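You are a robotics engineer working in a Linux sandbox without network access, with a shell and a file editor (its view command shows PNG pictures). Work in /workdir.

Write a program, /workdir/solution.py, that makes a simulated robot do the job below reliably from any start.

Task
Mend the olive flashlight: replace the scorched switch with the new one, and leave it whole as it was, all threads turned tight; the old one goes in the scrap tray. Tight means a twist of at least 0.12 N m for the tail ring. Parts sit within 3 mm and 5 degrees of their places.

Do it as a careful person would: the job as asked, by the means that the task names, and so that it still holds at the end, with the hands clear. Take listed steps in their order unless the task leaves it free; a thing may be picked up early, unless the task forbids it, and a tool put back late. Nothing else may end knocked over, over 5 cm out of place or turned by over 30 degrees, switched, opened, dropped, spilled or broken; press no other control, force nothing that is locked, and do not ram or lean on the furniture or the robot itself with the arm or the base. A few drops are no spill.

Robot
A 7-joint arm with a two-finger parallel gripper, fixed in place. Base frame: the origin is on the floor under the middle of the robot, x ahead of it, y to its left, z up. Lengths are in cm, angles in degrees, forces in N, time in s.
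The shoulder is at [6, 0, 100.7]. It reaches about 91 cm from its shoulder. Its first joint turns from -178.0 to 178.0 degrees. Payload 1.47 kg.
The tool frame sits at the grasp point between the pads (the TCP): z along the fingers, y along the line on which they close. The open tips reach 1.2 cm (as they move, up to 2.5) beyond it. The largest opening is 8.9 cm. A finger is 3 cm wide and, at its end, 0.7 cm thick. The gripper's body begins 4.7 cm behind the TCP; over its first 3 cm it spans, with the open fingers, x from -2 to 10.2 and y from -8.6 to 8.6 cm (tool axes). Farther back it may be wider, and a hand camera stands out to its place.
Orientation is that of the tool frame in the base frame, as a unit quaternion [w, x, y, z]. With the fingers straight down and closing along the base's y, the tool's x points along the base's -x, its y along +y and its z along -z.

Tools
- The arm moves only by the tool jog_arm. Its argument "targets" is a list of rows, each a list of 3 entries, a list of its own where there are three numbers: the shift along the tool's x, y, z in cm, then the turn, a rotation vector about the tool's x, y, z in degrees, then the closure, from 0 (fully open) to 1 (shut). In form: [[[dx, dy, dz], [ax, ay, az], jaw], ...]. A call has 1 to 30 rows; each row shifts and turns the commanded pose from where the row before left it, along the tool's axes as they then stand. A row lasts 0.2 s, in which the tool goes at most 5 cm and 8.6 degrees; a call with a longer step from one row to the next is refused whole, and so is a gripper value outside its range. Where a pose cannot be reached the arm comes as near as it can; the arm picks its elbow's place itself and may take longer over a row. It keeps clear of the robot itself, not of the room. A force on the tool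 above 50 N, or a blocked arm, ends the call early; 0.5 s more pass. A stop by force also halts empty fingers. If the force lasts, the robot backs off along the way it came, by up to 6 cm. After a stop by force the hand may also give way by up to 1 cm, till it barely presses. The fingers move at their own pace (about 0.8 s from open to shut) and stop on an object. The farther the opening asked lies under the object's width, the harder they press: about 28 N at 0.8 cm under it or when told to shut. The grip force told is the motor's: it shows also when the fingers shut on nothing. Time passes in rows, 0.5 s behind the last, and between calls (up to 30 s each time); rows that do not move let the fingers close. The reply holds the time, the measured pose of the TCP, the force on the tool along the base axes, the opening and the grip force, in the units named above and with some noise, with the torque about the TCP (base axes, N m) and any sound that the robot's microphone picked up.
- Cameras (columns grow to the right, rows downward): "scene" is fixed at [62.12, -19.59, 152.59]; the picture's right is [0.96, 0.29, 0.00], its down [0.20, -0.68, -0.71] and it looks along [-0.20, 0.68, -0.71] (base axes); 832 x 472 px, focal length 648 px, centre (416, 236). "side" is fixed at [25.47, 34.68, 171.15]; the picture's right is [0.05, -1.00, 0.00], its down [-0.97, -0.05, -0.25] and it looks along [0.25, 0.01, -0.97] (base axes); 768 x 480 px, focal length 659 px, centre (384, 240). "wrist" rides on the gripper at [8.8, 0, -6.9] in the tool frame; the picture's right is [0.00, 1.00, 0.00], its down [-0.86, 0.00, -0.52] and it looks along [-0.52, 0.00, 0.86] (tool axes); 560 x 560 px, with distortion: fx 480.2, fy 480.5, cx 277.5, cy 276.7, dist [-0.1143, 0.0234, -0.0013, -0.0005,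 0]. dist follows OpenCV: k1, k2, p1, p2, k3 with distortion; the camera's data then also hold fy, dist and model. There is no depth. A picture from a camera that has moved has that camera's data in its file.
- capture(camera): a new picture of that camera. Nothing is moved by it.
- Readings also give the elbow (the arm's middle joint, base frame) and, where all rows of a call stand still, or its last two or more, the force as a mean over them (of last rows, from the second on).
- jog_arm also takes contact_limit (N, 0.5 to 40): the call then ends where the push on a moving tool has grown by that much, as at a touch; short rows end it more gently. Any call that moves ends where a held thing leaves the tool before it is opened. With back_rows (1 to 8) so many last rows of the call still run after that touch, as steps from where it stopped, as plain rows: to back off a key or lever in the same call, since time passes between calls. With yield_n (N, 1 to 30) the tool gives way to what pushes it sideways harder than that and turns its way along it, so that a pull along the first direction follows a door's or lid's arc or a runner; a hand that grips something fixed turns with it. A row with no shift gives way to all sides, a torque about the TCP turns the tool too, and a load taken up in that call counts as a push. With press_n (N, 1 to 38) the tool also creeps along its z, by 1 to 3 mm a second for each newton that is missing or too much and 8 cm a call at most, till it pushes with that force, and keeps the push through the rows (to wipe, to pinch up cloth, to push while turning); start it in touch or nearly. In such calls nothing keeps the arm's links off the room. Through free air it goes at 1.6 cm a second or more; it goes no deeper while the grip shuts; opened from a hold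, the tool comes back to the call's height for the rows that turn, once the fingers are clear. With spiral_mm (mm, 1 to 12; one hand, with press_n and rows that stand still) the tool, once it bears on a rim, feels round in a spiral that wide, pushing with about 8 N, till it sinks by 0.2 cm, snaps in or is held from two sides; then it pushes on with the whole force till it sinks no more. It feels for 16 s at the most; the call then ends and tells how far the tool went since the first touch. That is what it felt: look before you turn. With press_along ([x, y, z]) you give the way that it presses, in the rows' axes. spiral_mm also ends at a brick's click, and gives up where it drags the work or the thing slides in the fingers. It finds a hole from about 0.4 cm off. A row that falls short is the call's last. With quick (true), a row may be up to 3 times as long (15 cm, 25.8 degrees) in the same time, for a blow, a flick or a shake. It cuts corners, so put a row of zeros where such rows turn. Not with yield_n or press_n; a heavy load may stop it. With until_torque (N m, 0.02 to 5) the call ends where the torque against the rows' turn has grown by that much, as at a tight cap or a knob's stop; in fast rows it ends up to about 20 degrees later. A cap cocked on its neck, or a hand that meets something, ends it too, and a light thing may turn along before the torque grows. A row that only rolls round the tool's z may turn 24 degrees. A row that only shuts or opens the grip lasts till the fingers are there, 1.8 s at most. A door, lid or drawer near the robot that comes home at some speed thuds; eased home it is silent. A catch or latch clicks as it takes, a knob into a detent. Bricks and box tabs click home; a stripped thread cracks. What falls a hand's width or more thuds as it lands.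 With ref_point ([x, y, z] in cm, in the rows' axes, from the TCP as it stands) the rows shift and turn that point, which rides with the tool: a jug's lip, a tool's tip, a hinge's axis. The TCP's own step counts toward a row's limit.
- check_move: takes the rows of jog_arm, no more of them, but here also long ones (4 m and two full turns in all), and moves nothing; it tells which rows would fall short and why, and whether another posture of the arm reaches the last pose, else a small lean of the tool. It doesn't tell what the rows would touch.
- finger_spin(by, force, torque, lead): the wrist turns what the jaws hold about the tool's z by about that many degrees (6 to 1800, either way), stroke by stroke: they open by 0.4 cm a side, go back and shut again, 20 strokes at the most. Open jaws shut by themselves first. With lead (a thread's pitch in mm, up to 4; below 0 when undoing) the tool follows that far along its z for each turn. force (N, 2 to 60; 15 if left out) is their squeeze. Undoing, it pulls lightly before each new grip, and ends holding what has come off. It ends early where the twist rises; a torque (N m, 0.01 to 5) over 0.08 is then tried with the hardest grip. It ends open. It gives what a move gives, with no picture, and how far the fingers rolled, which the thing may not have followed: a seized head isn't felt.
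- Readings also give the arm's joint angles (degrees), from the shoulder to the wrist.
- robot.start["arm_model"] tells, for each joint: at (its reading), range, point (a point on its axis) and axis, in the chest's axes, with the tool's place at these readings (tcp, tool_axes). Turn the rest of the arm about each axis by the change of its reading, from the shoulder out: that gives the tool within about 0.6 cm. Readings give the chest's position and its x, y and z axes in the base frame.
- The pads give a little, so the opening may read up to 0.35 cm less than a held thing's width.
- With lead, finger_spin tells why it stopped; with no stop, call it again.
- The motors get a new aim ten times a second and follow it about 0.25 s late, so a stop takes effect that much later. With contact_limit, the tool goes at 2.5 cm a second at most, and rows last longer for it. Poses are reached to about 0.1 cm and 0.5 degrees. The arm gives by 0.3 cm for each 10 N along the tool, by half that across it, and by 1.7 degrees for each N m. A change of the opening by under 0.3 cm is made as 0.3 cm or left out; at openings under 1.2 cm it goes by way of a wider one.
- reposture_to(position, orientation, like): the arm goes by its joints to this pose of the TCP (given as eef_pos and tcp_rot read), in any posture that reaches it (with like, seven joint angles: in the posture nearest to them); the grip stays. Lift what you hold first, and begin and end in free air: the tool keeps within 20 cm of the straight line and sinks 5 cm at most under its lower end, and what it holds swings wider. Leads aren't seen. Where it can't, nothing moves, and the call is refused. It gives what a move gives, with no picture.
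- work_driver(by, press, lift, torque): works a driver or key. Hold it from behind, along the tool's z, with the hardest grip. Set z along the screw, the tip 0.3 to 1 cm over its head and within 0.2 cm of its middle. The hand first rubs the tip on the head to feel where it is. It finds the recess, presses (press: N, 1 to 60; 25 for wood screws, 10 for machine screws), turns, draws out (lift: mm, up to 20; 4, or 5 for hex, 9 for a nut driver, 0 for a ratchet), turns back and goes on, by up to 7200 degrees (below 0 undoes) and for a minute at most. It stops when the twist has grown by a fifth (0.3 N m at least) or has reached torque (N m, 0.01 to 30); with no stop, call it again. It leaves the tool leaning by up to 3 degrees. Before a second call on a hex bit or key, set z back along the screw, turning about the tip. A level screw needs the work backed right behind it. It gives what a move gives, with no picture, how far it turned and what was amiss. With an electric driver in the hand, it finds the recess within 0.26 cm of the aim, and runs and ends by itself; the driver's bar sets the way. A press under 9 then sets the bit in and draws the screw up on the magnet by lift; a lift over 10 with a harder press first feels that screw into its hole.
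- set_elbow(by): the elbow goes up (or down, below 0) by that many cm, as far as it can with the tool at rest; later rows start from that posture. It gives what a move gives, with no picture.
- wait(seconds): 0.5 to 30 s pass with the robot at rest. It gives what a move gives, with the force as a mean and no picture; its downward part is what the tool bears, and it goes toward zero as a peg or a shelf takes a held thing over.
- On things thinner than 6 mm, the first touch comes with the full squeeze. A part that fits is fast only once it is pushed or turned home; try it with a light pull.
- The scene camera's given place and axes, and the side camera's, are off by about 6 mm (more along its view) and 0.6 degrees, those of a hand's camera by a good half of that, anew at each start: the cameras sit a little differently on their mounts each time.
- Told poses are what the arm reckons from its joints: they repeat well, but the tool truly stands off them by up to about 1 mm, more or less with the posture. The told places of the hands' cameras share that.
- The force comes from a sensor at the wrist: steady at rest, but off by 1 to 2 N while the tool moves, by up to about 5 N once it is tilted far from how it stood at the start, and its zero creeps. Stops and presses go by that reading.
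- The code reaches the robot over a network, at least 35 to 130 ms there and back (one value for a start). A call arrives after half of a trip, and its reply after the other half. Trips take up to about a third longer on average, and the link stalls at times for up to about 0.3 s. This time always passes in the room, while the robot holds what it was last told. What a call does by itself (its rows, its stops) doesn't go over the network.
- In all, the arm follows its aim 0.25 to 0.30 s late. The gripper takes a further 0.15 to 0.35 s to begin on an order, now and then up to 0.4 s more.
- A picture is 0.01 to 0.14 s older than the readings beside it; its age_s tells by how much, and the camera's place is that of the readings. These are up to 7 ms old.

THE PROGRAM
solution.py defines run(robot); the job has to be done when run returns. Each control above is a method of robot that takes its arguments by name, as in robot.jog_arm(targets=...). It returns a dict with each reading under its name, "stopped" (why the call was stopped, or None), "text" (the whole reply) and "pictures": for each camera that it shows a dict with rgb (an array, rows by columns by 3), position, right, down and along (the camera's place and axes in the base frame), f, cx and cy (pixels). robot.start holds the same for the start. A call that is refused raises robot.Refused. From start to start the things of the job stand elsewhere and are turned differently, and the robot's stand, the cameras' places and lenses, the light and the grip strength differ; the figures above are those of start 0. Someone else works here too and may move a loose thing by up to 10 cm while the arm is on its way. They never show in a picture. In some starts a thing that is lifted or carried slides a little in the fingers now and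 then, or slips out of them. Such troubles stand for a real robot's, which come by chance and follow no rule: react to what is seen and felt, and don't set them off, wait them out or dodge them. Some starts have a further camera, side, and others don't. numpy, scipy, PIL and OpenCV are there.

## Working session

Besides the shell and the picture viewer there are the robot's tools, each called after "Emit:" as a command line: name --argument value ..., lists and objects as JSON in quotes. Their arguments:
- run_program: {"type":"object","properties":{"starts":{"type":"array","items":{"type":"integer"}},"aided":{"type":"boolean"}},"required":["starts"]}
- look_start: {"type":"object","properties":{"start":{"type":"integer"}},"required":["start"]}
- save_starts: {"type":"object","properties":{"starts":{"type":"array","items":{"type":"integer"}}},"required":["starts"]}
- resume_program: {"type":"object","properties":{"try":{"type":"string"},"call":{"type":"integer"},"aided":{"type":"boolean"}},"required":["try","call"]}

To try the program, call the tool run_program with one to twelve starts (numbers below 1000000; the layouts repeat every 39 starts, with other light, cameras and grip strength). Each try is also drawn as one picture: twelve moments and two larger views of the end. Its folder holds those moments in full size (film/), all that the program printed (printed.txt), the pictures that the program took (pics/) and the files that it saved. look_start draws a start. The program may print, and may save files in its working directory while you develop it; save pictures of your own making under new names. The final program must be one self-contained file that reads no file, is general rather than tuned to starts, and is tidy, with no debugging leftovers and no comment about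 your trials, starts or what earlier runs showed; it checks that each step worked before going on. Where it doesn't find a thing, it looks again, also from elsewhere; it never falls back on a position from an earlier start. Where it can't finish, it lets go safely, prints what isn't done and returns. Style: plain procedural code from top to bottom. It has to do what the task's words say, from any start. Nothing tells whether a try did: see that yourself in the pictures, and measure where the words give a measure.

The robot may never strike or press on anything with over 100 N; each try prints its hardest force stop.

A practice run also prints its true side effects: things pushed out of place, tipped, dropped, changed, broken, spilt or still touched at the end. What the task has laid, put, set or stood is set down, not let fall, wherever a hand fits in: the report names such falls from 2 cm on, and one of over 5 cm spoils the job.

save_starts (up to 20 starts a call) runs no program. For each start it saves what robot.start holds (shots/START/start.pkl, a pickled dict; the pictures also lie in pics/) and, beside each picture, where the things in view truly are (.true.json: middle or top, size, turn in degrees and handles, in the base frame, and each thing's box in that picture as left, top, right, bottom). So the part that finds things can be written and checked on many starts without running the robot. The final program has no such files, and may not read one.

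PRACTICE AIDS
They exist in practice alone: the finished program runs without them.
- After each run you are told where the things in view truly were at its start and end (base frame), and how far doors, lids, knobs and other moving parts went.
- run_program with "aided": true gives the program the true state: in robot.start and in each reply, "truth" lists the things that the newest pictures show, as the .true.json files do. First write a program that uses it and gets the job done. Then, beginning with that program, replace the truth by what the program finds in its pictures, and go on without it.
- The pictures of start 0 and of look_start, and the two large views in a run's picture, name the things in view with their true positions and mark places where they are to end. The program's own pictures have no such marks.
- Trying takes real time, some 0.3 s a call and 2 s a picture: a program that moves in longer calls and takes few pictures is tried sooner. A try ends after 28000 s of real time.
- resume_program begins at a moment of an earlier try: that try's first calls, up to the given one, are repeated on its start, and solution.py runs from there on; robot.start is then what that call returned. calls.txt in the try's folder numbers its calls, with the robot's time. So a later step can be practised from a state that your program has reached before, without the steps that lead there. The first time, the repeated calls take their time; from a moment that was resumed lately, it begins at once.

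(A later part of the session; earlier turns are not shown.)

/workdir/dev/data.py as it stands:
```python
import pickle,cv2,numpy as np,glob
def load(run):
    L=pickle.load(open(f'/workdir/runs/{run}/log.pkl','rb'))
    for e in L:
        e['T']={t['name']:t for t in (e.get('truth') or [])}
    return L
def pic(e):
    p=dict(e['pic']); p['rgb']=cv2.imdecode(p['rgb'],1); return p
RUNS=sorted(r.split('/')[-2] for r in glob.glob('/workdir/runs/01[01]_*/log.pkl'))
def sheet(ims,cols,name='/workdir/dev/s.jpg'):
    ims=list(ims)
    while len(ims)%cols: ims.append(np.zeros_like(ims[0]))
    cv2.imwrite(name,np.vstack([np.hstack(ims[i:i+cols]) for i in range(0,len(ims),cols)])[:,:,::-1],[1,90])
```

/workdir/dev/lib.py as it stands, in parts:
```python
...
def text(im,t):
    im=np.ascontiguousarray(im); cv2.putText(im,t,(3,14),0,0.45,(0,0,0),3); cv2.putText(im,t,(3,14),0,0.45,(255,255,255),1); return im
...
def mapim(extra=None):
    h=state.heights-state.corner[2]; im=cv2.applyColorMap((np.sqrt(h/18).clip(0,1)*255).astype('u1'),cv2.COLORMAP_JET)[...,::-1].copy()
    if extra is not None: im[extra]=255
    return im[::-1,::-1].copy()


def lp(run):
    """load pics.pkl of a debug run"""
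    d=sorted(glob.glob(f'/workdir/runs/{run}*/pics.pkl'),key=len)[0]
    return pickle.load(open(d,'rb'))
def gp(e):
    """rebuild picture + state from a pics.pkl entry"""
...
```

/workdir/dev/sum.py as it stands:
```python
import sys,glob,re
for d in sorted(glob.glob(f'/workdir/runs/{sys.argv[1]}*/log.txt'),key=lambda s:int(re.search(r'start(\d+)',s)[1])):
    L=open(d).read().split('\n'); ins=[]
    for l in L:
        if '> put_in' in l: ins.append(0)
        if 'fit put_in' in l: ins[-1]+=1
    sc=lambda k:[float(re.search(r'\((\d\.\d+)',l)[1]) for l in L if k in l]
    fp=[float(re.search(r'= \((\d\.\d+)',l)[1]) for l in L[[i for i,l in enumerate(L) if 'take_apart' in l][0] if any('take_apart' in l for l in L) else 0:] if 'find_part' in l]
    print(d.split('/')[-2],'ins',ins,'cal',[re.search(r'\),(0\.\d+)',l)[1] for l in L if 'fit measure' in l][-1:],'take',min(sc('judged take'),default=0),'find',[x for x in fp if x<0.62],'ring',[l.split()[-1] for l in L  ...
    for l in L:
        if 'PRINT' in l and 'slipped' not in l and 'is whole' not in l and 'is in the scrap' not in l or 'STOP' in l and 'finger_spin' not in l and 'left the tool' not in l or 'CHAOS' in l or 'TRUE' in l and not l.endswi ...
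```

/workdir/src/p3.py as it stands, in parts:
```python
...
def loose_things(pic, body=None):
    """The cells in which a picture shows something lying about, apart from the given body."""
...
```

Emit:
run_program --starts '[112,113,115,118,119,120,121,122,123,124]' --aided true

```text
start 112: the program ran to its end; ended at 1067 s after 754 calls; force stops 0; side effects: none; picture: runs/023_start112/film.png
truly, at the start (base frame, cm): new switch middle [54.4, 43.7, 77.7], turned 41.0 degrees; switch boot middle [61.9, 35.0, 90.4], turned -45.0 degrees; tail ring middle [61.9, 35.0, 89.1], turned -45.0 degrees; scrap top [73.7, 22.8, 76.5], turned -21.0 degrees; olive flashlight middle [61.9, 35.0, 82.8], turned -45.0 degrees
truly, at the end (base frame, cm): new switch middle [61.9, 35.0, 88.9], turned 30.0 degrees; switch spacer middle [61.9, 35.0, 89.3], turned -145.0 degrees; switch boot middle [53.3, 44.6, 77.6], turned 21.0 degrees; tail ring middle [50.2, 47.6, 77.9], turned 54.0 degrees; scorched switch middle [74.0, 23.2, 77.5], turned -57.0 degrees; scrap top [73.7, 22.8, 76.5], turned -21.0 degrees; scrap tray middle [73.7, 22.8, 77.3], turned -21.0 degrees; olive flashlight middle [61.9, 35.0, 82.8], turned -44.0 degrees; alcohol bottle cap middle [85.5, 38.2, 89.4], turned -35.0 degrees; alcohol bottle middle [85.5, 38.2, 83.0], turned -35.0 degrees; fume fan rotor middle [96.6, 37.8, 86.2], turned to 0.0 degrees (shut 0.0, open 360.0); fume fan middle [96.9, 37.5, 84.5], turned -135.0 degrees; lab beaker middle [86.2, 48.8, 80.8], turned -45.0 degrees; repair board middle [55.1, 49.5, 76.8], turned -41.0 degrees; soldering iron cord middle [70.2, 56.2, 76.7]; solder station power switch middle [83.5, 56.2, 79.4], turned to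 -12.0 degrees (shut -12.0, open 12.0)
truly, parts that move: solder station heat dial turns from -120 (shut) to 120 (open) degrees: -120 at the start, -120 to -120 on the way, -120 at the end; solder station power switch turns from -12 (shut) to 12 (open) degrees: -12 at the start, -12 to -12 on the way, -12 at the end; fume fan rotor turns from 0 (shut) to 360 (open) degrees: 0 at the start, 0 to 0 on the way, 0 at the end
1066.6 not done: the flashlight is not back together

start 113: the program ran to its end; ended at 649 s after 401 calls; force stops 0; side effects: none; picture: runs/023_start113/film.png
truly, at the start (base frame, cm): new switch middle [47.1, 44.3, 77.1], turned 148.0 degrees; switch boot middle [40.6, 35.0, 90.4], turned -45.0 degrees; tail ring middle [40.6, 35.0, 89.1], turned -45.0 degrees; scrap top [50.8, 22.2, 76.5], turned -72.0 degrees; scrap tray middle [50.8, 22.2, 77.3], turned -72.0 degrees
truly, at the end (base frame, cm): new switch middle [40.7, 35.0, 88.9], turned 146.0 degrees; switch boot middle [40.6, 35.0, 90.4], turned -177.0 degrees; tail ring middle [40.6, 35.0, 89.1], turned 178.0 degrees; scorched switch middle [50.7, 22.3, 77.5], turned -59.0 degrees; scrap top [50.8, 22.2, 76.5], turned -72.0 degrees; alcohol bottle cap middle [64.3, 38.2, 89.4], turned -35.0 degrees; scrap tray middle [50.8, 22.2, 77.3], turned -72.0 degrees; olive flashlight middle [40.6, 35.0, 82.8], turned -44.0 degrees; alcohol bottle middle [64.3, 38.2, 83.0], turned -35.0 degrees; fume fan switch middle [69.5, 37.3, 77.8], turned to -12.0 degrees (shut -12.0, open 12.0); fume fan middle [75.6, 37.5, 84.5], turned -135.0 degrees; lab beaker middle [65.0, 48.8, 80.8], turned -45.0 degrees; repair board middle [32.7, 47.6, 76.8], turned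 -29.0 degrees; soldering iron cord middle [49.0, 56.2, 76.7]; solder station power switch middle [62.3, 56.2, 79.4], turned to -12.0 degrees (shut -12.0, open 12.0); solder station heat dial middle [59.4, 57.9, 79.5], turned to -120.0 degrees (shut -120.0, open 120.0)
truly, parts that move: solder station heat dial turns from -120 (shut) to 120 (open) degrees: -120 at the start, -120 to -120 on the way, -120 at the end; solder station power switch turns from -12 (shut) to 12 (open) degrees: -12 at the start, -12 to -12 on the way, -12 at the end; fume fan switch turns from -12 (shut) to 12 (open) degrees: -12 at the start, -12 to -12 on the way, -12 at the end; fume fan rotor turns from 0 (shut) to 360 (open) degrees: 0 at the start, 0 to 0 on the way, 0 at the end; top drawer unit drawer slides from 0 (shut) to 455 (open) mm: 0 at the start, 0 to 0 on the way, 0 at the end

start 115: the program ran to its end; ended at 618 s after 362 calls; force stops 0; side effects: none; picture: runs/023_start115/film.png
truly, at the start (base frame, cm): new switch middle [53.6, 44.7, 77.1], turned 79.0 degrees; switch boot middle [51.3, 31.5, 90.4], turned -45.0 degrees; tail ring middle [51.3, 31.5, 89.1], turned -45.0 degrees; scrap top [62.9, 19.3, 76.5], turned -38.0 degrees
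truly, at the end (base frame, cm): new switch middle [51.2, 31.5, 88.9], turned -6.0 degrees; switch boot middle [51.2, 31.5, 90.4], turned -39.0 degrees; tail ring middle [51.3, 31.5, 89.1], turned 141.0 degrees; scorched switch middle [63.3, 19.7, 77.5], turned -68.0 degrees; scrap top [62.9, 19.3, 76.5], turned -38.0 degrees; alcohol bottle cap middle [74.9, 34.7, 89.4], turned -35.0 degrees; scrap tray middle [62.9, 19.3, 77.3], turned -38.0 degrees; olive flashlight middle [51.3, 31.5, 82.8], turned -46.0 degrees; alcohol bottle middle [74.9, 34.7, 83.0], turned -35.0 degrees; fume fan rotor middle [86.0, 34.3, 86.2], turned to 0.0 degrees (shut 0.0, open 360.0); fume fan middle [86.3, 34.0, 84.5], turned -135.0 degrees; lab beaker middle [75.6, 45.3, 80.8], turned -45.0 degrees; repair board middle [45.1, 41.7, 76.8], turned -55.0 degrees; solder station power switch middle [72.9, 52.6, 79.4], turned to -12.0 degrees (shut -12.0, open 12.0); soldering iron cord middle [59.6, 52.6, 76.7]; solder station heat dial middle [70.0, 54.4, 79.5], turned to -120.0 degrees (shut -120.0, open 120.0)
truly, parts that move: fume fan rotor turns from 0 (shut) to 360 (open) degrees: 0 at the start, 0 to 0 on the way, 0 at the end; solder station heat dial turns from -120 (shut) to 120 (open) degrees: -120 at the start, -120 to -120 on the way, -120 at the end; solder station power switch turns from -12 (shut) to 12 (open) degrees: -12 at the start, -12 to -12 on the way, -12 at the end; top drawer unit drawer slides from 0 (shut) to 455 (open) mm: 0 at the start, 0 to 0 on the way, 0 at the end

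start 118: the program ran to its end; ended at 666 s after 421 calls; force stops 0; side effects: none; picture: runs/023_start118/film.png
truly, at the start (base frame, cm): new switch middle [46.2, 27.8, 77.1], turned 175.0 degrees; switch boot middle [58.3, 24.4, 90.4], turned -45.0 degrees; tail ring middle [58.3, 24.4, 89.1], turned -45.0 degrees; scrap top [64.1, 13.8, 76.5], turned -57.0 degrees; repair board middle [46.5, 36.9, 76.8], turned -45.0 degrees
truly, at the end (base frame, cm): switch boot middle [58.4, 24.4, 90.4], turned -11.0 degrees; tail ring middle [58.3, 24.4, 89.1], turned 129.0 degrees; scorched switch middle [64.4, 14.1, 77.5], turned -80.0 degrees; scrap top [64.1, 13.8, 76.5], turned -57.0 degrees; olive flashlight middle [58.3, 24.4, 82.8], turned -44.0 degrees; scrap tray middle [64.1, 13.8, 77.3], turned -57.0 degrees; fume fan rotor middle [93.0, 27.2, 86.2], turned to 0.0 degrees (shut 0.0, open 360.0); fume fan middle [93.3, 26.9, 84.5], turned -135.0 degrees; repair board middle [46.5, 36.9, 76.8], turned -45.0 degrees; soldering iron cord middle [66.7, 45.6, 76.7]
truly, parts that move: solder station heat dial turns from -120 (shut) to 120 (open) degrees: -120 at the start, -120 to -120 on the way, -120 at the end; solder station power switch turns from -12 (shut) to 12 (open) degrees: -12 at the start, -12 to -12 on the way, -12 at the end; fume fan rotor turns from 0 (shut) to 360 (open) degrees: 0 at the start, 0 to 0 on the way, 0 at the end; top drawer unit drawer slides from 0 (shut) to 455 (open) mm: 0 at the start, 0 to 0 on the way, 0 at the end

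start 119: the program ran to its end; ended at 657 s after 417 calls; force stops 0; side effects: none; picture: runs/023_start119/film.png
truly, at the start (base frame, cm): new switch middle [57.5, 27.4, 77.1], turned -18.0 degrees; switch boot middle [51.3, 31.5, 90.4], turned -45.0 degrees; tail ring middle [51.3, 31.5, 89.1], turned -45.0 degrees; scrap top [62.4, 20.8, 76.5], turned -44.0 degrees; olive flashlight middle [51.3, 31.5, 82.8], turned -45.0 degrees
truly, at the end (base frame, cm): new switch middle [51.2, 31.5, 88.9], turned 6.0 degrees; switch spacer middle [51.2, 31.5, 89.3], turned -104.0 degrees; tail ring middle [47.0, 43.7, 77.9], turned 84.0 degrees; scorched switch middle [62.8, 21.5, 77.5], turned -62.0 degrees; scrap top [62.4, 20.8, 76.5], turned -44.0 degrees; alcohol bottle cap middle [74.9, 34.7, 89.4], turned -35.0 degrees; scrap tray middle [62.4, 20.8, 77.3], turned -44.0 degrees; olive flashlight middle [51.3, 31.5, 82.8], turned -44.0 degrees; alcohol bottle middle [74.9, 34.7, 83.0], turned -35.0 degrees; fume fan rotor middle [86.0, 34.3, 86.2], turned to 0.0 degrees (shut 0.0, open 360.0); fume fan switch middle [80.1, 33.8, 77.8], turned to -12.0 degrees (shut -12.0, open 12.0); fume fan middle [86.3, 34.0, 84.5], turned -135.0 degrees; lab beaker middle [75.6, 45.3, 80.8], turned -45.0 degrees; repair board middle [44.2, 43.2, 76.8], turned -77.0 degrees; soldering iron cord middle [59.6, 52.6, 76.7]; red plug middle [91.2, 2.2, 74.6], turned -45.0 degrees
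truly, parts that move: fume fan rotor turns from 0 (shut) to 360 (open) degrees: 0 at the start, 0 to 0 on the way, 0 at the end; solder station power switch turns from -12 (shut) to 12 (open) degrees: -12 at the start, -12 to -12 on the way, -12 at the end; fume fan switch turns from -12 (shut) to 12 (open) degrees: -12 at the start, -12 to -12 on the way, -12 at the end; solder station heat dial turns from -120 (shut) to 120 (open) degrees: -120 at the start, -120 to -120 on the way, -120 at the end; top drawer unit drawer slides from 0 (shut) to 455 (open) mm: 0 at the start, 0 to 0 on the way, 0 at the end
656.7 not done: the flashlight is not back together

start 120: the program ran to its end; ended at 1008 s after 640 calls; force stops 0; side effects: none; picture: runs/023_start120/film.png
truly, at the start (base frame, cm): new switch middle [53.5, 62.0, 77.1], turned -29.0 degrees; switch boot middle [54.8, 42.1, 90.4], turned -45.0 degrees; tail ring middle [54.8, 42.1, 89.1], turned -45.0 degrees; scrap top [65.2, 35.4, 76.5], turned -42.0 degrees; olive flashlight middle [54.8, 42.1, 82.8], turned -45.0 degrees
truly, at the end (base frame, cm): new switch middle [54.8, 42.0, 88.9], turned -21.0 degrees; switch boot middle [54.8, 42.0, 90.4], turned -40.0 degrees; tail ring middle [54.8, 42.1, 89.1], turned 37.0 degrees; scorched switch middle [65.1, 35.5, 77.5], turned -60.0 degrees; scrap top [65.2, 35.4, 76.5], turned -42.0 degrees; olive flashlight middle [54.8, 42.1, 82.8], turned -46.0 degrees; alcohol bottle cap middle [78.5, 45.3, 89.4], turned -35.0 degrees; scrap tray middle [65.2, 35.4, 77.3], turned -42.0 degrees; alcohol bottle middle [78.5, 45.3, 83.0], turned -35.0 degrees; fume fan rotor middle [89.5, 44.8, 86.2], turned to 0.0 degrees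 (shut 0.0, open 360.0); fume fan middle [89.8, 44.5, 84.5], turned -135.0 degrees; lab beaker middle [79.2, 55.9, 80.8], turned -45.0 degrees; repair board middle [47.8, 54.3, 76.8], turned -40.0 degrees; soldering iron cord middle [63.2, 63.2, 76.7]; solder station power switch middle [76.5, 63.2, 79.4], turned to -12.0 degrees (shut -12.0, open 12.0); solder station heat dial middle [73.6, 64.9, 79.5], turned to -120.0 degrees (shut -120.0, open 120.0)
truly, parts that move: solder station heat dial turns from -120 (shut) to 120 (open) degrees: -120 at the start, -120 to -120 on the way, -120 at the end; solder station power switch turns from -12 (shut) to 12 (open) degrees: -12 at the start, -12 to -12 on the way, -12 at the end; fume fan rotor turns from 0 (shut) to 360 (open) degrees: 0 at the start, 0 to 0 on the way, 0 at the end

start 121: the program ran to its end; ended at 559 s after 344 calls; force stops 0; side effects: none; picture: runs/023_start121/film.png
truly, at the start (base frame, cm): new switch middle [68.6, 37.9, 77.1], turned -76.0 degrees; switch boot middle [54.8, 35.0, 90.4], turned -45.0 degrees; tail ring middle [54.8, 35.0, 89.1], turned -45.0 degrees; scrap top [64.5, 25.4, 76.5], turned -56.0 degrees
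truly, at the end (base frame, cm): new switch middle [54.8, 35.1, 88.9], turned -42.0 degrees; switch boot middle [54.8, 35.1, 90.4], turned -40.0 degrees; tail ring middle [54.8, 35.0, 89.1], turned -145.0 degrees; scorched switch middle [65.1, 25.6, 77.5], turned -35.0 degrees; scrap top [64.5, 25.4, 76.5], turned -56.0 degrees; alcohol bottle cap middle [78.5, 38.2, 89.4], turned -35.0 degrees; olive flashlight middle [54.8, 35.0, 82.8], turned -44.0 degrees; scrap tray middle [64.5, 25.4, 77.3], turned -56.0 degrees; alcohol bottle middle [78.5, 38.2, 83.0], turned -35.0 degrees; fume fan rotor middle [89.5, 37.8, 86.2], turned to 0.0 degrees (shut 0.0, open 360.0); fume fan switch middle [83.6, 37.3, 77.8], turned to -12.0 degrees (shut -12.0, open 12.0); fume fan middle [89.8, 37.5, 84.5], turned -135.0 degrees; lab beaker middle [79.2, 48.8, 80.8], turned -45.0 degrees; repair board middle [47.9, 49.8, 76.8], turned -43.0 degrees; soldering iron cord middle [63.1, 56.2, 76.7]; red plug middle [94.7, 5.7, 74.6], turned -45.0 degrees
truly, parts that move: solder station heat dial turns from -120 (shut) to 120 (open) degrees: -120 at the start, -120 to -120 on the way, -120 at the end; solder station power switch turns from -12 (shut) to 12 (open) degrees: -12 at the start, -12 to -12 on the way, -12 at the end; fume fan switch turns from -12 (shut) to 12 (open) degrees: -12 at the start, -12 to -12 on the way, -12 at the end; fume fan rotor turns from 0 (shut) to 360 (open) degrees: 0 at the start, 0 to 0 on the way, 0 at the end; top drawer unit drawer slides from 0 (shut) to 455 (open) mm: 0 at the start, 0 to 0 on the way, 0 at the end

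start 122: the program ran to its end; ended at 580 s after 340 calls; force stops 0; side effects: none; picture: runs/023_start122/film.png
truly, at the start (base frame, cm): new switch middle [46.0, 39.7, 77.1], turned 104.0 degrees; switch boot middle [51.2, 45.6, 90.4], turned -45.0 degrees; tail ring middle [51.2, 45.6, 89.1], turned -45.0 degrees; scrap top [58.3, 35.5, 76.5], turned -59.0 degrees
truly, at the end (base frame, cm): switch boot middle [51.2, 45.7, 90.4], turned -46.0 degrees; tail ring middle [51.2, 45.6, 89.1], turned -98.0 degrees; scorched switch middle [58.6, 35.8, 77.5], turned -90.0 degrees; scrap top [58.3, 35.5, 76.5], turned -59.0 degrees; olive flashlight middle [51.2, 45.6, 82.8], turned -44.0 degrees; alcohol bottle cap middle [74.9, 48.8, 89.4], turned -35.0 degrees; scrap tray middle [58.3, 35.5, 77.3], turned -59.0 degrees; alcohol bottle middle [74.9, 48.8, 83.0], turned -35.0 degrees; fume fan rotor middle [86.0, 48.4, 86.2], turned to 0.0 degrees (shut 0.0, open 360.0); fume fan middle [86.2, 48.1, 84.5], turned -135.0 degrees; repair board middle [40.3, 59.9, 76.8], turned -32.0 degrees; soldering iron cord middle [59.6, 66.8, 76.7]
truly, parts that move: solder station heat dial turns from -120 (shut) to 120 (open) degrees: -120 at the start, -120 to -120 on the way, -120 at the end; solder station power switch turns from -12 (shut) to 12 (open) degrees: -12 at the start, -12 to -12 on the way, -12 at the end; fume fan switch turns from -12 (shut) to 12 (open) degrees: -12 at the start, -12 to -12 on the way, -12 at the end; fume fan rotor turns from 0 (shut) to 360 (open) degrees: 0 at the start, 0 to 0 on the way, 0 at the end; top drawer unit drawer slides from 0 (shut) to 455 (open) mm: 0 at the start, 0 to 0 on the way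, 0 at the end

start 123: the program ran to its end; ended at 435 s after 251 calls; force stops 0; side effects: none; picture: runs/023_start123/film.png
truly, at the start (base frame, cm): new switch middle [37.3, 57.5, 77.1], turned -99.0 degrees; switch boot middle [54.8, 42.1, 90.4], turned -45.0 degrees; tail ring middle [54.8, 42.1, 89.1], turned -45.0 degrees; scrap top [67.2, 31.9, 76.5], turned -41.0 degrees; repair board middle [45.0, 51.7, 76.8], turned -47.0 degrees; olive flashlight middle [54.8, 42.1, 82.8], turned -45.0 degrees
truly, at the end (base frame, cm): new switch middle [37.3, 57.5, 77.1], turned -99.0 degrees; switch spacer middle [54.8, 42.1, 89.5], turned -57.0 degrees; switch boot middle [48.4, 37.6, 77.2], turned -13.0 degrees; tail ring middle [48.5, 37.5, 77.9], turned 121.0 degrees; scorched switch middle [55.0, 42.1, 89.3], turned -52.0 degrees; scrap top [67.2, 31.9, 76.5], turned -41.0 degrees; olive flashlight middle [54.8, 42.1, 82.8], turned -45.0 degrees; repair board middle [45.0, 51.7, 76.8], turned -47.0 degrees; alcohol bottle cap middle [78.5, 45.3, 89.4], turned -35.0 degrees; scrap tray middle [67.2, 31.9, 77.3], turned -41.0 degrees; alcohol bottle middle [78.5, 45.3, 83.0], turned -35.0 degrees; soldering iron cord middle [63.2, 63.2, 76.7]; lab beaker middle [79.2, 55.9, 80.8], turned -45.0 degrees; solder station heat dial middle [73.6, 64.9, 79.5], turned to -120.0 degrees (shut -120.0, open 120.0); fume fan middle [89.8, 44.5, 84.5], turned -135.0 degrees; soldering iron middle [61.8, 78.8, 80.7], turned 45.0 degrees
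truly, parts that move: solder station heat dial turns from -120 (shut) to 120 (open) degrees: -120 at the start, -120 to -120 on the way, -120 at the end; solder station power switch turns from -12 (shut) to 12 (open) degrees: -12 at the start, -12 to -12 on the way, -12 at the end; fume fan rotor turns from 0 (shut) to 360 (open) degrees: 0 at the start, 0 to 0 on the way, 0 at the end
435.2 not done: the old switch is not out, the new one is not in, and the flashlight may be open

start 124: the program ran to its end; ended at 531 s after 316 calls; force stops 0; side effects: none; picture: runs/023_start124/film.png
truly, at the start (base frame, cm): new switch middle [56.8, 15.9, 77.1], turned -48.0 degrees; switch boot middle [58.3, 24.4, 90.4], turned -45.0 degrees; tail ring middle [58.3, 24.4, 89.1], turned -45.0 degrees; scrap top [67.4, 10.2, 76.5], turned -41.0 degrees
truly, at the end (base frame, cm): new switch middle [58.3, 24.4, 88.9], turned -38.0 degrees; switch boot middle [58.3, 24.4, 90.4], turned -27.0 degrees; tail ring middle [58.3, 24.4, 89.1], turned -172.0 degrees; scorched switch middle [67.9, 10.5, 77.5], turned -60.0 degrees; scrap top [67.4, 10.2, 76.5], turned -41.0 degrees; scrap tray middle [67.4, 10.2, 77.3], turned -41.0 degrees; alcohol bottle cap middle [82.0, 27.6, 89.4], turned -35.0 degrees; olive flashlight middle [58.3, 24.4, 82.8], turned -44.0 degrees; alcohol bottle middle [82.0, 27.6, 83.0], turned -35.0 degrees; fume fan rotor middle [93.1, 27.2, 86.2], turned to 0.0 degrees (shut 0.0, open 360.0); fume fan switch middle [87.2, 26.7, 77.8], turned to -12.0 degrees (shut -12.0, open 12.0); fume fan middle [93.3, 26.9, 84.5], turned -135.0 degrees; lab beaker middle [82.7, 38.2, 80.8], turned -45.0 degrees; repair board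 middle [47.7, 36.8, 76.8], turned -14.0 degrees; soldering iron cord middle [66.7, 45.5, 76.7]; solder station power switch middle [80.0, 45.5, 79.4], turned to -12.0 degrees (shut -12.0, open 12.0)
truly, parts that move: solder station heat dial turns from -120 (shut) to 120 (open) degrees: -120 at the start, -120 to -120 on the way, -120 at the end; fume fan rotor turns from 0 (shut) to 360 (open) degrees: 0 at the start, 0 to 0 on the way, 0 at the end; solder station power switch turns from -12 (shut) to 12 (open) degrees: -12 at the start, -12 to -12 on the way, -12 at the end; fume fan switch turns from -12 (shut) to 12 (open) degrees: -12 at the start, -12 to -12 on the way, -12 at the end; top drawer unit drawer slides from 0 (shut) to 455 (open) mm: 0 at the start, 0 to 0 on the way, 0 at the end
```

```bash
cd /workdir && python3 dev/sum.py 023 | sed 's/ rect .*//; s/ neck \[.*//; s/ cal .* take/ take/' | uniq -c | sed 's/^ *1 //' | cut -c1-170
```

```text
023_start112 ins [1, 1] take 0.36 find [] ring ['90.44']
      CHAOS spacer at [54.14 47.38 96.42]
      CHAOS boot at [53.06 45.19 96.46]
      TRUE boot ([55.6, 47.1, 77.4], 180)
      TRUE boot ([55.8, 45.9, 77.4], 180)
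      TRUE boot ([54.2, 44.4, 77.4], 180)
      TRUE boot ([57.2, 45.7, 77.4], 180)
      TRUE boot ([56.9, 45.7, 77.4], 180)
      TRUE boot ([57.1, 46.0, 77.4], 180)
      PRINT the boot is not where it was seen
      TRUE boot ([57.1, 46.0, 77.4], 180)
      TRUE boot ([53.9, 43.2, 77.6], 115)
      TRUE boot ([56.3, 46.7, 77.4], 180)
      TRUE boot ([53.3, 44.6, 77.6], 114)
      PRINT something is in the fingers' way at the boot
      TRUE boot ([53.3, 44.6, 77.6], 114)
      PRINT something is in the fingers' way at the boot
      TRUE boot ([53.3, 44.6, 77.6], 114)
      PRINT something is in the fingers' way at the boot
      TRUE boot ([53.3, 44.6, 77.6], 114)
      PRINT something is in the fingers' way at the boot
      TRUE boot ([53.3, 44.6, 77.6], 114)
      PRINT something is in the fingers' way at the boot
      TRUE boot ([53.3, 44.6, 77.6], 114)
      PRINT something is in the fingers' way at the boot
      TRUE boot ([53.3, 44.6, 77.6], 114)
      PRINT something is in the fingers' way at the boot
      TRUE boot ([53.3, 44.6, 77.6], 114)
      PRINT something is in the fingers' way at the boot
      TRUE boot ([53.3, 44.6, 77.6], 114)
      PRINT something is in the fingers' way at the boot
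      TRUE boot ([53.3, 44.6, 77.6], 114)
      PRINT something is in the fingers' way at the boot
      TRUE boot ([53.3, 44.6, 77.6], 114)
      PRINT something is in the fingers' way at the boot
      PRINT not done: the flashlight is not back together
023_start113 ins [1, 1, 1, 1] take 0.38 find [0.0] ring ['90.41', '90.41']
      CHAOS boot at [38.8  37.86 96.19]
      CHAOS spacer at [40.57 35.08 95.15]
      TRUE boot ([28.7, 52.7, 77.0], 113)
      PRINT the boot is not where it was seen
      TRUE boot ([28.7, 52.7, 77.0], 113)
      PRINT the boot is not where it was seen
      TRUE boot ([28.7, 52.7, 77.0], 113)
023_start115 ins [1, 1, 1, 1] take 0.64 find [] ring ['90.40', '90.40']
      CHAOS tail ring at [51.34 31.53 96.37]
      CHAOS boot at [45.3  41.2  96.43]
      TRUE new switch ([53.6, 44.7, 77.1], 33)
023_start118 ins [1, 2, 1, 1] take 0.62 find [] ring ['90.40', '90.41']
      CHAOS tail ring at [58.36 24.41 95.25]
      CHAOS tail ring at [58.4  24.41 94.48]
      TRUE new switch ([46.2, 27.8, 77.1], 34)
      PRINT the fingers missed the boot
023_start119 ins [1, 1, 0] take 0.64 find [] ring ['90.43']
      CHAOS tail ring at [44.03 43.1  96.4 ]
      TRUE new switch ([57.5, 27.4, 77.1], 33)
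      CHAOS boot at [50.48 32.34 96.43]
     21       PRINT the hand finds no room or reach
      PRINT not done: the flashlight is not back together
023_start120 ins [1, 1, 1, 1] take 0.49 find [0.57, 0.52, 0.59, 0.58, 0.57, 0.57, 0.59, 0.57, 0.57, 0.59, 0.58, 0.55, 0.56, 0.55, 0.0] ring ['90.34', '90.35']
      TRUE new switch ([53.5, 62.0, 77.1], 33)
      CHAOS new switch at [47.78 53.94 96.33]
      TRUE new switch ([46.4, 54.5, 77.6], 133)
      REFUSED reposture_to it found no way there; nothing moved
      TRUE new switch ([45.5, 56.8, 77.6], 119)
      TRUE new switch ([45.7, 57.0, 77.6], 119)
      TRUE new switch ([46.8, 56.7, 77.6], 119)
      TRUE new switch ([47.7, 55.5, 77.6], 119)
      TRUE new switch ([45.9, 56.8, 77.6], 119)
      TRUE new switch ([45.9, 57.1, 77.6], 119)
      TRUE new switch ([47.0, 56.9, 77.6], 119)
      CHAOS new switch at [47.38 55.41 96.33]
023_start121 ins [1, 1, 1, 1] take 0.66 find [] ring ['90.35', '90.37']
023_start122 ins [1, 3, 1, 1] take 0.63 find [] ring ['90.39', '90.41']
      CHAOS boot at [42.24 57.27 96.39]
      CHAOS spacer at [40.85 52.94 96.4 ]
      PRINT something is in the fingers' way at the new switch
023_start123 ins [] take 0 find [] ring ['90.39']
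      CHAOS tail ring at [54.73 41.99 96.  ]
     13       PRINT what lies on top of the flashlight is unclear
      PRINT not done: the old switch is not out, the new one is not in, and the flashlight may be open
023_start124 ins [1, 1, 1, 1] take 0.63 find [] ring ['90.33', '90.34']
```

```bash
cd /workdir && grep "TRUE\|hold (\|cheapest.*arr\|feel\|release\|find_part" runs/023_start120/log.txt | sed -n '/133)/,$p' | head -32 | cut -c1-190; echo; grep "TRUE\|hold (\|cheapest.*arr\|feel\|PRINT" runs/023_start112/log.txt | sed -n '/180)/,$p' | head -12 | cut -c1-190;  echo; grep -A22 "CHAOS boot" runs/023_start119/log.txt | cut -c1-170
```

```text
  TRUE new switch ([46.4, 54.5, 77.6], 133)
   cheapest list 3.80 arr = ([46.45 54.53 79.79],z[ 0.02  0.03 -1.  ]y[ 0.88 -0.48 -0.  ],-140)
   hold (new switch,[46.69 55.01 78.41],[-0.29 -0.56 -0.78]) = None held (new switch,[ 0.47 -0.    1.43],[-0.65  0.    0.76])
   cheapest list 3.71 arr = ([45.48 54.93 79.55],z[ 0.15  0.55 -0.82]y[-0.97  0.26  0.  ])
   feel [45.48 54.93 78.75] 2 = True at [45.48 54.99 79.52] [0.7, 0.2, 0.4]
   > release t 341.5 call 235
   find_part pic37 new switch = (0.59,(new switch,[44.79 55.93 78.06],[ 0.52  0.71 -0.47]))
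   find_part pic38 new switch = (0.58,(new switch,[44.78 55.92 78.07],[ 0.54  0.69 -0.48]))
  TRUE new switch ([45.5, 56.8, 77.6], 119)
   cheapest list 3.80 arr = ([45.14 56.38 79.64],z[ 0.01  0.02 -1.  ]y[ 0.79 -0.62  0.  ],120)
   hold (new switch,[44.81 55.96 78.07],[ 0.56  0.68 -0.47]) = None held (new switch,[-0.69 -0.    1.54],[ 0.86 -0.    0.51])
   cheapest list 3.65 arr = ([45.19 54.77 79.47],z[ 0.18  0.68 -0.71]y[ 0.97 -0.26  0.  ])
   feel [45.19 54.77 78.67] 2 = True at [45.16 54.8  79.44] [0.5, -0.1, 0.5]
   > release t 393.9 call 269
   find_part pic42 new switch = (0.57,(new switch,[45.31 56.04 78.07],[ 0.38  0.79 -0.48]))
   find_part pic43 new switch = (0.57,(new switch,[45.45 55.98 78.06],[ 0.22  0.85 -0.47]))
  TRUE new switch ([45.7, 57.0, 77.6], 119)
   cheapest list 3.80 arr = ([45.6  56.54 79.65],z[ 0.01  0.03 -1.  ]y[ 0.97 -0.24  0.  ],120)
   hold (new switch,[45.39 55.95 78.08],[ 0.24  0.84 -0.48]) = None held (new switch,[-0.58 -0.    1.58],[ 0.86 -0.    0.5 ])
   cheapest list 3.65 arr = ([45.27 55.31 79.56],z[ 0.21  0.37 -0.91]y[ 0.87 -0.5   0.  ])
   feel [45.27 55.31 78.76] 2 = True at [45.28 55.34 79.51] [0.4, 0.0, 0.5]
   > release t 445.0 call 301
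   find_part pic47 new switch = (0.59,(new switch,[46.72 55.56 78.07],[ 0.01  0.88 -0.48]))
   find_part pic48 new switch = (0.57,(new switch,[46.73 55.59 78.06],[ 0.01  0.88 -0.47]))
  TRUE new switch ([46.8, 56.7, 77.6], 119)
   cheapest list 3.80 arr = ([46.73 56.17 79.64],z[ 0.    0.03 -1.  ]y[ 1.   -0.01  0.  ],120)
   hold (new switch,[46.71 55.59 78.09],[ 0.01  0.87 -0.49]) = None held (new switch,[-0.71 -0.    1.46],[0.87 0.   0.5 ])
   cheapest list 3.65 arr = ([45.88 54.36 79.52],z[ 0.56  0.32 -0.77]y[ 0.5  -0.87  0.  ])
   feel [45.88 54.36 78.72] 2 = True at [45.87 54.41 79.5 ] [0.7, 0.0, 0.3]
   > release t 500.4 call 335
   find_part pic52 new switch = (0.57,(new switch,[46.78 54.88 78.06],[ 0.77  0.43 -0.47]))
   find_part pic53 new switch = (0.59,(new switch,[46.83 54.84 78.07],[ 0.76  0.44 -0.48]))

  TRUE boot ([55.6, 47.1, 77.4], 180)
   cheapest list 3.80 arr = ([55.05 47.07 79.83],z[ 0.51 -0.   -0.86]y[ 0.  1. -0.],150)
   hold (boot,[55.91 47.13 78.17],[ 0.02 -0.01 -1.  ]) = None held (boot,[ 0.27 -0.    1.86],[ 0.5  -0.    0.87])
   cheapest list 2.87 arr = ([54.94 42.73 79.5 ],z[ 0.2   0.74 -0.64]y[ 0.97 -0.26  0.  ])
   feel [54.94 42.73 78.7 ] 2 = True at [54.89 42.67 79.47] [0.3, -0.4, -0.7]
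  TRUE boot ([55.8, 45.9, 77.4], 180)
   cheapest list 3.80 arr = ([55.22 45.9  79.81],z[ 0.52  0.   -0.86]y[-0.  1.  0.],150)
   hold (boot,[56.08 45.9  78.16],[ 0.01 -0.01 -1.  ]) = None held (boot,[ 0.26 -0.    1.86],[ 0.5  -0.    0.87])
   cheapest list 2.87 arr = ([53.4  40.83 79.29],z[ 0.22  0.84 -0.5 ]y[ 0.97 -0.26  0.  ])
   feel [53.4  40.83 78.49] 2 = True at [53.41 40.86 79.24] [0.6, -0.4, -0.2]
  TRUE boot ([54.2, 44.4, 77.4], 180)
   cheapest list 3.80 arr = ([53.87 44.91 79.85],z[ 0.37 -0.35 -0.86]y[0.71 0.71 0.01],150)

   CHAOS boot at [50.48 32.34 96.43] neck [51.34 31.5  87.93]
   SOUND 371.9 heard: thud, thud
 PRINT the boot slipped from the fingers
 > free_hand t 373.1 call 260
 > put_together t 377.2 call 262
  pic38 wrist [51.33 31.51 96.47] op 3.6 |switch [51.2, 31.5, 88.9] 0 |spacer [51.2, 31.5, 89.3] 0
  judged in_seat (0.72,(spacer,[51.29 31.52 88.71],[-0.  0.  1.]))
  top_of_stack (new switch,spacer,boot,tail ring) = (pic38,(spacer,[51.29 31.52 88.71],[-0.  0.  1.]))
  is_seated (spacer,[51.29 31.52 88.71],[-0.  0.  1.]) = True
  > locate boot t 379.2 call 265
   cheapest list 3.60 = ([40.75 25.3  96.43],z[ 0.45  0.33 -0.83]y[0.51 0.67 0.54])
   pic39 wrist [40.78 25.31 96.44] op 3.6
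   find_part pic39 boot = (0.78,(boot,[60.04 53.73 76.13],[-0.02 -0.01  1.  ]))
   cheapest list 3.60 = ([57.19 50.9  96.43],z[ 0.14  0.14 -0.98]y[0.63 0.75 0.19])
   pic40 wrist [57.15 50.9  96.46] op 3.6 |h boot [60.0, 53.6, 76.8] 0
   find_part pic40 boot = (0.86,(boot,[60.06 53.67 76.13],[-0.02 -0.01  1.  ]))
  TRUE boot ([60.0, 53.6, 76.8], 0)
  > take pic40 (boot,[60.06 53.67 76.13],[-0.02 -0.01  1.  ]) t 389.1 call 271
   steadied pic40 (boot,[60.06 53.67 76.13],[-0.02 -0.01  1.  ]) False = (boot,[60.05 53.66 76.13],[-0. -0.  1.])
 PRINT the hand finds no room or reach
 > free_hand t 389.1 call 271
 > put_together t 395.8 call 273
  pic41 wrist [51.32 31.48 96.39] op 4.61 |switch [51.2, 31.5, 88.9] 0 |spacer [51.2, 31.5, 89.3] 0
```

```bash
cd /workdir && grep -B7 "fingers' way" runs/023_start112/log.txt | grep -v steadied | head -24 | cut -c1-190; grep -B7 "fingers' way\|missed" runs/023_start122/log.txt runs/023_start118/log.txt -h | cut -c1-190; cat > dev/t37.py <<'E'
exec(open('/workdir/dev/lib.py').read())
import re
def picsbefore(run,pat,n=1):
    L=open(glob.glob(f'/workdir/runs/{run}/log.txt')[0]).read().split('\n'); out=[]
    for i,l in enumerate(L):
        if pat in l: out.append([int(m[1]) for x in L[:i] for m in [re.match(r'\s*pic(\d+) ',x)] if m][-1])
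    return out[:n]
ims=[]
for run,pat,n in (('023_start112',"fingers' way",2),('023_start122',"fingers' way",1),('023_start118','missed',1),('023_start123','unclear',1),('023_start113','not where',1)):
    P=lp(run)
    for i in picsbefore(run,pat,n): ims.append(text(cv2.resize(gp(P[i]).rgb,(420,420)),f'{run} {i}'))
sheet(ims,3)
E
python3 dev/t37.py
```

```text
  > take pic78 (boot,[52.78 44.66 77.99],[ 0.9  -0.04 -0.43]) t 799.2 call 552
   cheapest list 3.80 arr = ([53.2  44.64 79.75],z[-0.1  0.  -1. ]y[-0.05 -1.    0.  ],110)
   pic79 wrist [53.53 44.61 83.82] op 3.81 |h boot [53.3, 44.6, 77.6] 114 |l ring [50.2, 47.5, 77.9] 0
   judged take (0.60,(boot,[52.74 44.67 77.98],[ 0.91 -0.07 -0.41]))
   settle [53.35 44.68 82.34] z[-0.08 -0.01 -1.  ]y[-0.08 -1.    0.01] = True at [53.36 44.67 82.39] [0.3, -0.5, -0.7]
 PRINT something is in the fingers' way at the boot
--
  > take pic81 (boot,[52.64 44.71 77.98],[ 0.91 -0.06 -0.41]) t 828.3 call 571
   cheapest list 3.80 arr = ([53.05 44.68 79.75],z[-0.08  0.   -1.  ]y[-0.06 -1.   -0.  ],110)
   pic82 wrist [53.34 44.73 83.69] op 3.81 |h boot [53.3, 44.6, 77.6] 114 |l ring [50.2, 47.5, 77.9] 0
   judged take (0.58,(boot,[52.74 44.67 77.97],[ 0.91 -0.08 -0.41]))
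   settle [53.33 44.65 82.33] z[-0.07 -0.   -1.  ]y[-0.08 -1.    0.01] = True at [53.32 44.73 82.42] [0.3, -0.6, -0.7]
 PRINT something is in the fingers' way at the boot
--
  > take pic84 (boot,[52.69 44.6  77.98],[ 0.91 -0.04 -0.41]) t 852.3 call 590
   cheapest list 3.80 arr = ([53.09 44.59 79.75],z[-0.07  0.   -1.  ]y[-0.04 -1.    0.  ],110)
   pic85 wrist [53.41 44.54 83.78] op 3.81 |h boot [53.3, 44.6, 77.6] 114 |l ring [50.2, 47.6, 77.9] 0
   judged take (0.61,(boot,[52.7  44.66 77.98],[ 0.91 -0.07 -0.41]))
   settle [53.29 44.68 82.34] z[-0.07 -0.01 -1.  ]y[-0.07 -1.    0.02] = True at [53.31 44.68 82.42] [0.5, -0.7, -0.8]
 PRINT something is in the fingers' way at the boot
--
  > take pic87 (boot,[52.64 44.65 77.97],[ 0.91 -0.05 -0.4 ]) t 876.0 call 609
   cheapest list 3.80 arr = ([53.03 44.62 79.74],z[-0.06  0.   -1.  ]y[-0.06 -1.   -0.  ],110)
   pic88 wrist [53.32 44.56 83.74] op 3.81 |h boot [53.3, 44.6, 77.6] 114 |l ring [50.2, 47.6, 77.9] 0
  > take pic28 (new switch,[46.06 39.79 76.11],[-0.01  0.01  1.  ]) t 255.9 call 177
   steadied pic28 (new switch,[46.06 39.79 76.11],[-0.01  0.01  1.  ]) False = (new switch,[46.05 39.8  76.09],[-0.  0.  1.])
   cheapest list 2.80 arr = ([46.05 39.8  79.61],z[ 0. -0. -1.]y[0.71 0.71 0.  ],0)
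   pic29 wrist [46.02 39.74 83.73] op 2.81 |switch [46.0, 39.7, 77.1] 0
   judged take (0.74,(new switch,[46.05 39.78 76.09],[ 0. -0.  1.]))
   steadied pic29 (new switch,[46.05 39.78 76.09],[ 0. -0.  1.]) False = (new switch,[46.06 39.78 76.09],[ 0. -0.  1.])
   settle [46.06 39.78 82.2 ] z[-0.  0. -1.]y[ 0.71  0.71 -0.  ] = False at [46.16 39.79 83.71] [-0.7, 0.0, 1.3]
 PRINT something is in the fingers' way at the new switch
--
   steadied pic45 (boot,[48.06 36.88 76.7 ],[0.   0.03 1.  ]) False = (boot,[48.06 36.89 76.7 ],[-0.  0.  1.])
   cheapest list 3.00 arr = ([48.06 36.89 79.92],z[ 0. -0. -1.]y[ 0.97 -0.26  0.  ],0)
   pic46 wrist [48.09 36.83 83.94] op 3.0 |h boot [48.0, 37.0, 77.4] 0
   judged take (0.83,(boot,[48.01 36.95 76.69],[0.01 0.03 1.  ]))
   steadied pic46 (boot,[48.01 36.95 76.69],[0.01 0.03 1.  ]) False = (boot,[48.01 36.97 76.7 ],[-0.  0.  1.])
   settle [48.01 36.97 82.52] z[ 0. -0. -1.]y[ 0.97 -0.26  0.  ] = True at [48.06 36.95 82.47] [-0.4, 0.1, -0.2]
   settle [48.01 36.97 79.92] z[ 0. -0. -1.]y[ 0.97 -0.26  0.  ] = True at [48.05 36.93 79.84] [0.1, -0.1, -0.1]
 PRINT the fingers missed the boot
```

View /workdir/dev/s.jpg

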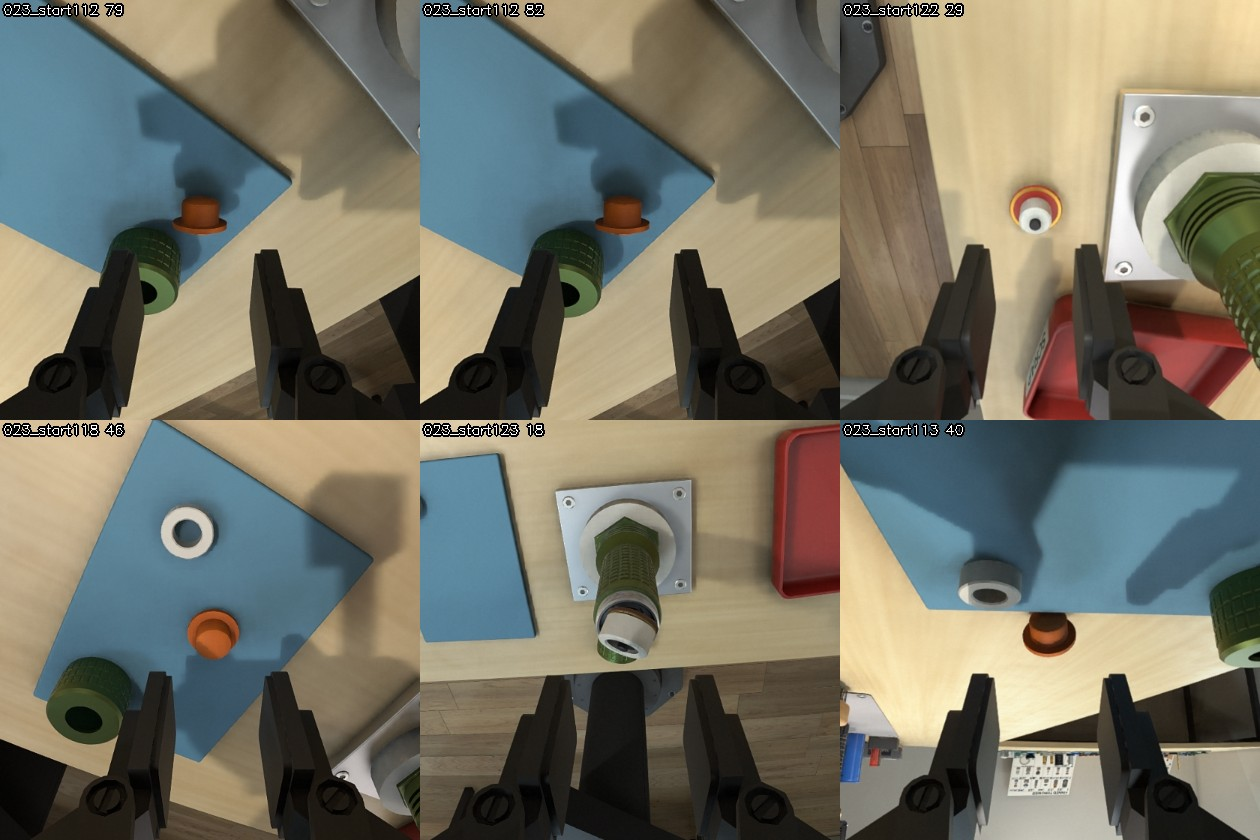

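```bash
cd /workdir && grep -h "pic.*op 1\.[0-9]* .*h boot \[.*, 9[3-7]" runs/02[03]*/log.txt runs/017*/log.txt | sed 's/.* op \([0-9.]*\).*/\1/' | sort | uniq -c | tr '\n' ' '; echo; grep -A14 "missed the boot" runs/023_start118/log.txt | grep "pic\|hold" | cut -c1-160;  grep -h "op .*h boot" runs/023_start118/log.txt | cut -c1-120; cat > dev/t38.py <<'E'
exec(open('/workdir/dev/lib.py').read())
ims=[]
for run,i in (('023_start122',28),('023_start119',40),('023_start112',78)):
    P=lp(run); p=gp(P[i]); ims.append(cv2.resize(mapim(loose_things(p))[60:300,60:300],(400,400),interpolation=0))
sheet(ims,3)
E
python3 dev/t38.py
```

```text
      3 1.19       2 1.22       1 1.23      16 1.24       3 1.25       6 1.27      17 1.28      10 1.29       3 1.31       4 1.32       1 1.33       1 1.36       1 1.44       6 1.57       2 1.61       1 1.68 
  pic47 wrist [58.41 24.37 96.44] op 3.59 |switch [58.4, 24.4, 88.9] 0 |spacer [58.4, 24.4, 89.3] 0
  top_of_stack (new switch,spacer,boot,tail ring) = (pic47,(spacer,[58.43 24.42 88.68],[0. 0. 1.]))
   pic48 wrist [48.04 36.9  96.39] op 3.59 |h boot [46.2, 33.0, 77.4] 0
   find_part pic48 boot = (0.84,(boot,[46.3  32.94 76.71],[0.   0.03 1.  ]))
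  > take pic48 (boot,[46.3  32.94 76.71],[0.   0.03 1.  ]) t 470.8 call 350
   steadied pic48 (boot,[46.3  32.94 76.71],[0.   0.03 1.  ]) False = (boot,[46.3  32.95 76.7 ],[0. 0. 1.])
  pic3 wrist [ 58.58  24.63 103.12] op 8.88 |h boot [58.3, 24.4, 90.4] 0 |l ring [58.3, 24.4, 89.1] 0
  pic4 wrist [ 58.61  24.6  103.03] op 8.88 |h boot [58.3, 24.4, 90.4] 0 |l ring [58.3, 24.4, 89.1] 0
  pic5 wrist [58.52 24.28 96.25] op 8.88 |h boot [58.3, 24.4, 90.4] 0 |l ring [58.3, 24.4, 89.1] 0
  pic6 wrist [58.49 24.31 96.22] op 8.88 |h boot [58.3, 24.4, 90.4] 0 |l ring [58.3, 24.4, 89.1] 0
  pic7 wrist [58.55 24.32 96.22] op 8.88 |h boot [58.3, 24.4, 90.4] 0 |l ring [58.3, 24.4, 89.1] 0
  pic8 wrist [ 58.4   24.43 106.95] op 8.84 |h boot [58.3, 24.4, 90.4] 0 |l ring [58.3, 24.4, 89.1] 0
  pic9 wrist [ 58.41  24.41 106.95] op 8.84 |h boot [58.3, 24.4, 90.4] 0 |l ring [58.3, 24.4, 89.1] 0
  pic10 wrist [ 58.41  24.43 106.94] op 8.84 |h boot [58.3, 24.4, 90.4] 0 |l ring [58.3, 24.4, 89.1] 0
  pic11 wrist [ 58.38  24.46 106.95] op 8.84 |h boot [58.3, 24.4, 90.4] 0 |l ring [58.3, 24.4, 89.1] 0
  pic12 scene [ 58.38  24.46 106.95] op 8.84 |h boot [58.3, 24.4, 90.4] 0 |l ring [58.3, 24.4, 89.1] 0
  pic13 side [ 58.38  24.47 106.95] op 8.84 |h boot [58.3, 24.4, 90.4] 0 |l ring [58.3, 24.4, 89.1] 0
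   pic14 wrist [58.45 24.43 96.41] op 4.96 |h boot [58.3, 24.4, 90.4] 0 |l ring [58.3, 24.4, 89.1] 0
  pic15 wrist [58.38 24.34 96.36] op 3.8 |h boot [58.4, 24.4, 90.4] 0 |l ring [58.3, 24.4, 89.6] 0
   pic16 wrist [58.33 24.47 95.26] op 5.0 |h boot [58.4, 24.4, 90.4] 0 |l ring [58.3, 24.4, 89.6] 0
  pic17 wrist [58.39 24.39 96.43] op 3.8 |h boot [58.3, 24.4, 90.4] 0 |l ring [58.3, 24.4, 89.6] 0
   pic18 wrist [58.38 24.45 95.18] op 5.0 |h boot [58.3, 24.4, 90.4] 0 |l ring [58.3, 24.4, 89.6] 0
  pic20 wrist [58.42 24.38 96.43] op 5.0 |spacer [58.3, 24.5, 89.3] 0 |h boot [58.4, 24.5, 90.4] 0 |switch [58.3, 24.5, 
   pic21 wrist [58.44 24.51 96.94] op 3.0 |spacer [58.3, 24.5, 89.3] 0 |h boot [58.4, 24.5, 90.4] 0 |switch [58.3, 24.5,
   pic22 wrist [46.67 36.9  96.45] op 1.28 |h boot [46.7, 36.9, 94.0] 0 |l ring [41.4, 35.3, 77.9] 0
   pic25 wrist [46.72 36.84 96.43] op 2.29 |spacer [46.6, 36.8, 94.2] 0 |h boot [48.0, 37.0, 77.4] 0 |l ring [41.4, 35.3
   pic34 wrist [46.69 36.86 96.43] op 1.91 |switch [46.9, 37.0, 94.1] 17 |spacer [47.2, 32.8, 77.3] 0 |h boot [48.0, 37.
   pic36 wrist [52.91 38.12 96.4 ] op 3.23 |switch [52.8, 38.1, 77.7] 0 |h boot [48.0, 37.0, 77.4] 0
   pic37 wrist [52.86 38.12 84.22] op 2.75 |switch [52.8, 38.1, 77.7] 0 |h boot [48.0, 37.0, 77.4] 0
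   pic40 wrist [47.38 32.7  96.36] op 2.79 |spacer [47.2, 32.8, 77.3] 0 |h boot [48.0, 37.0, 77.4] 0
   pic41 wrist [47.2  32.74 83.58] op 3.59 |spacer [47.2, 32.8, 77.3] 0 |h boot [48.0, 37.0, 77.4] 0
   pic45 wrist [48.01 36.98 96.38] op 3.59 |h boot [48.0, 37.0, 77.4] 0
   pic46 wrist [48.09 36.83 83.94] op 3.0 |h boot [48.0, 37.0, 77.4] 0
   pic48 wrist [48.04 36.9  96.39] op 3.59 |h boot [46.2, 33.0, 77.4] 0
   pic49 wrist [46.32 32.97 83.89] op 3.0 |h boot [46.2, 33.0, 77.4] 0 |l ring [41.4, 35.3, 77.9] 0
   pic50 wrist [58.25 24.52 96.4 ] op 1.24 |switch [58.4, 24.4, 88.9] 0 |spacer [58.4, 24.4, 89.3] 0 |h boot [58.2, 24.6
  pic51 wrist [58.41 24.42 96.4 ] op 3.0 |switch [58.4, 24.4, 88.9] 0 |spacer [58.4, 24.4, 89.3] 0 |h boot [58.4, 24.4, 
   pic54 wrist [58.42 24.41 96.43] op 3.63 |switch [58.4, 24.4, 88.9] 0 |spacer [58.4, 24.4, 89.3] 0 |h boot [58.4, 24.4
   pic55 wrist [58.38 24.39 96.42] op 5.4 |switch [58.3, 24.4, 88.9] 0 |h boot [58.4, 24.4, 90.4] 0 |l ring [58.3, 24.4,
```

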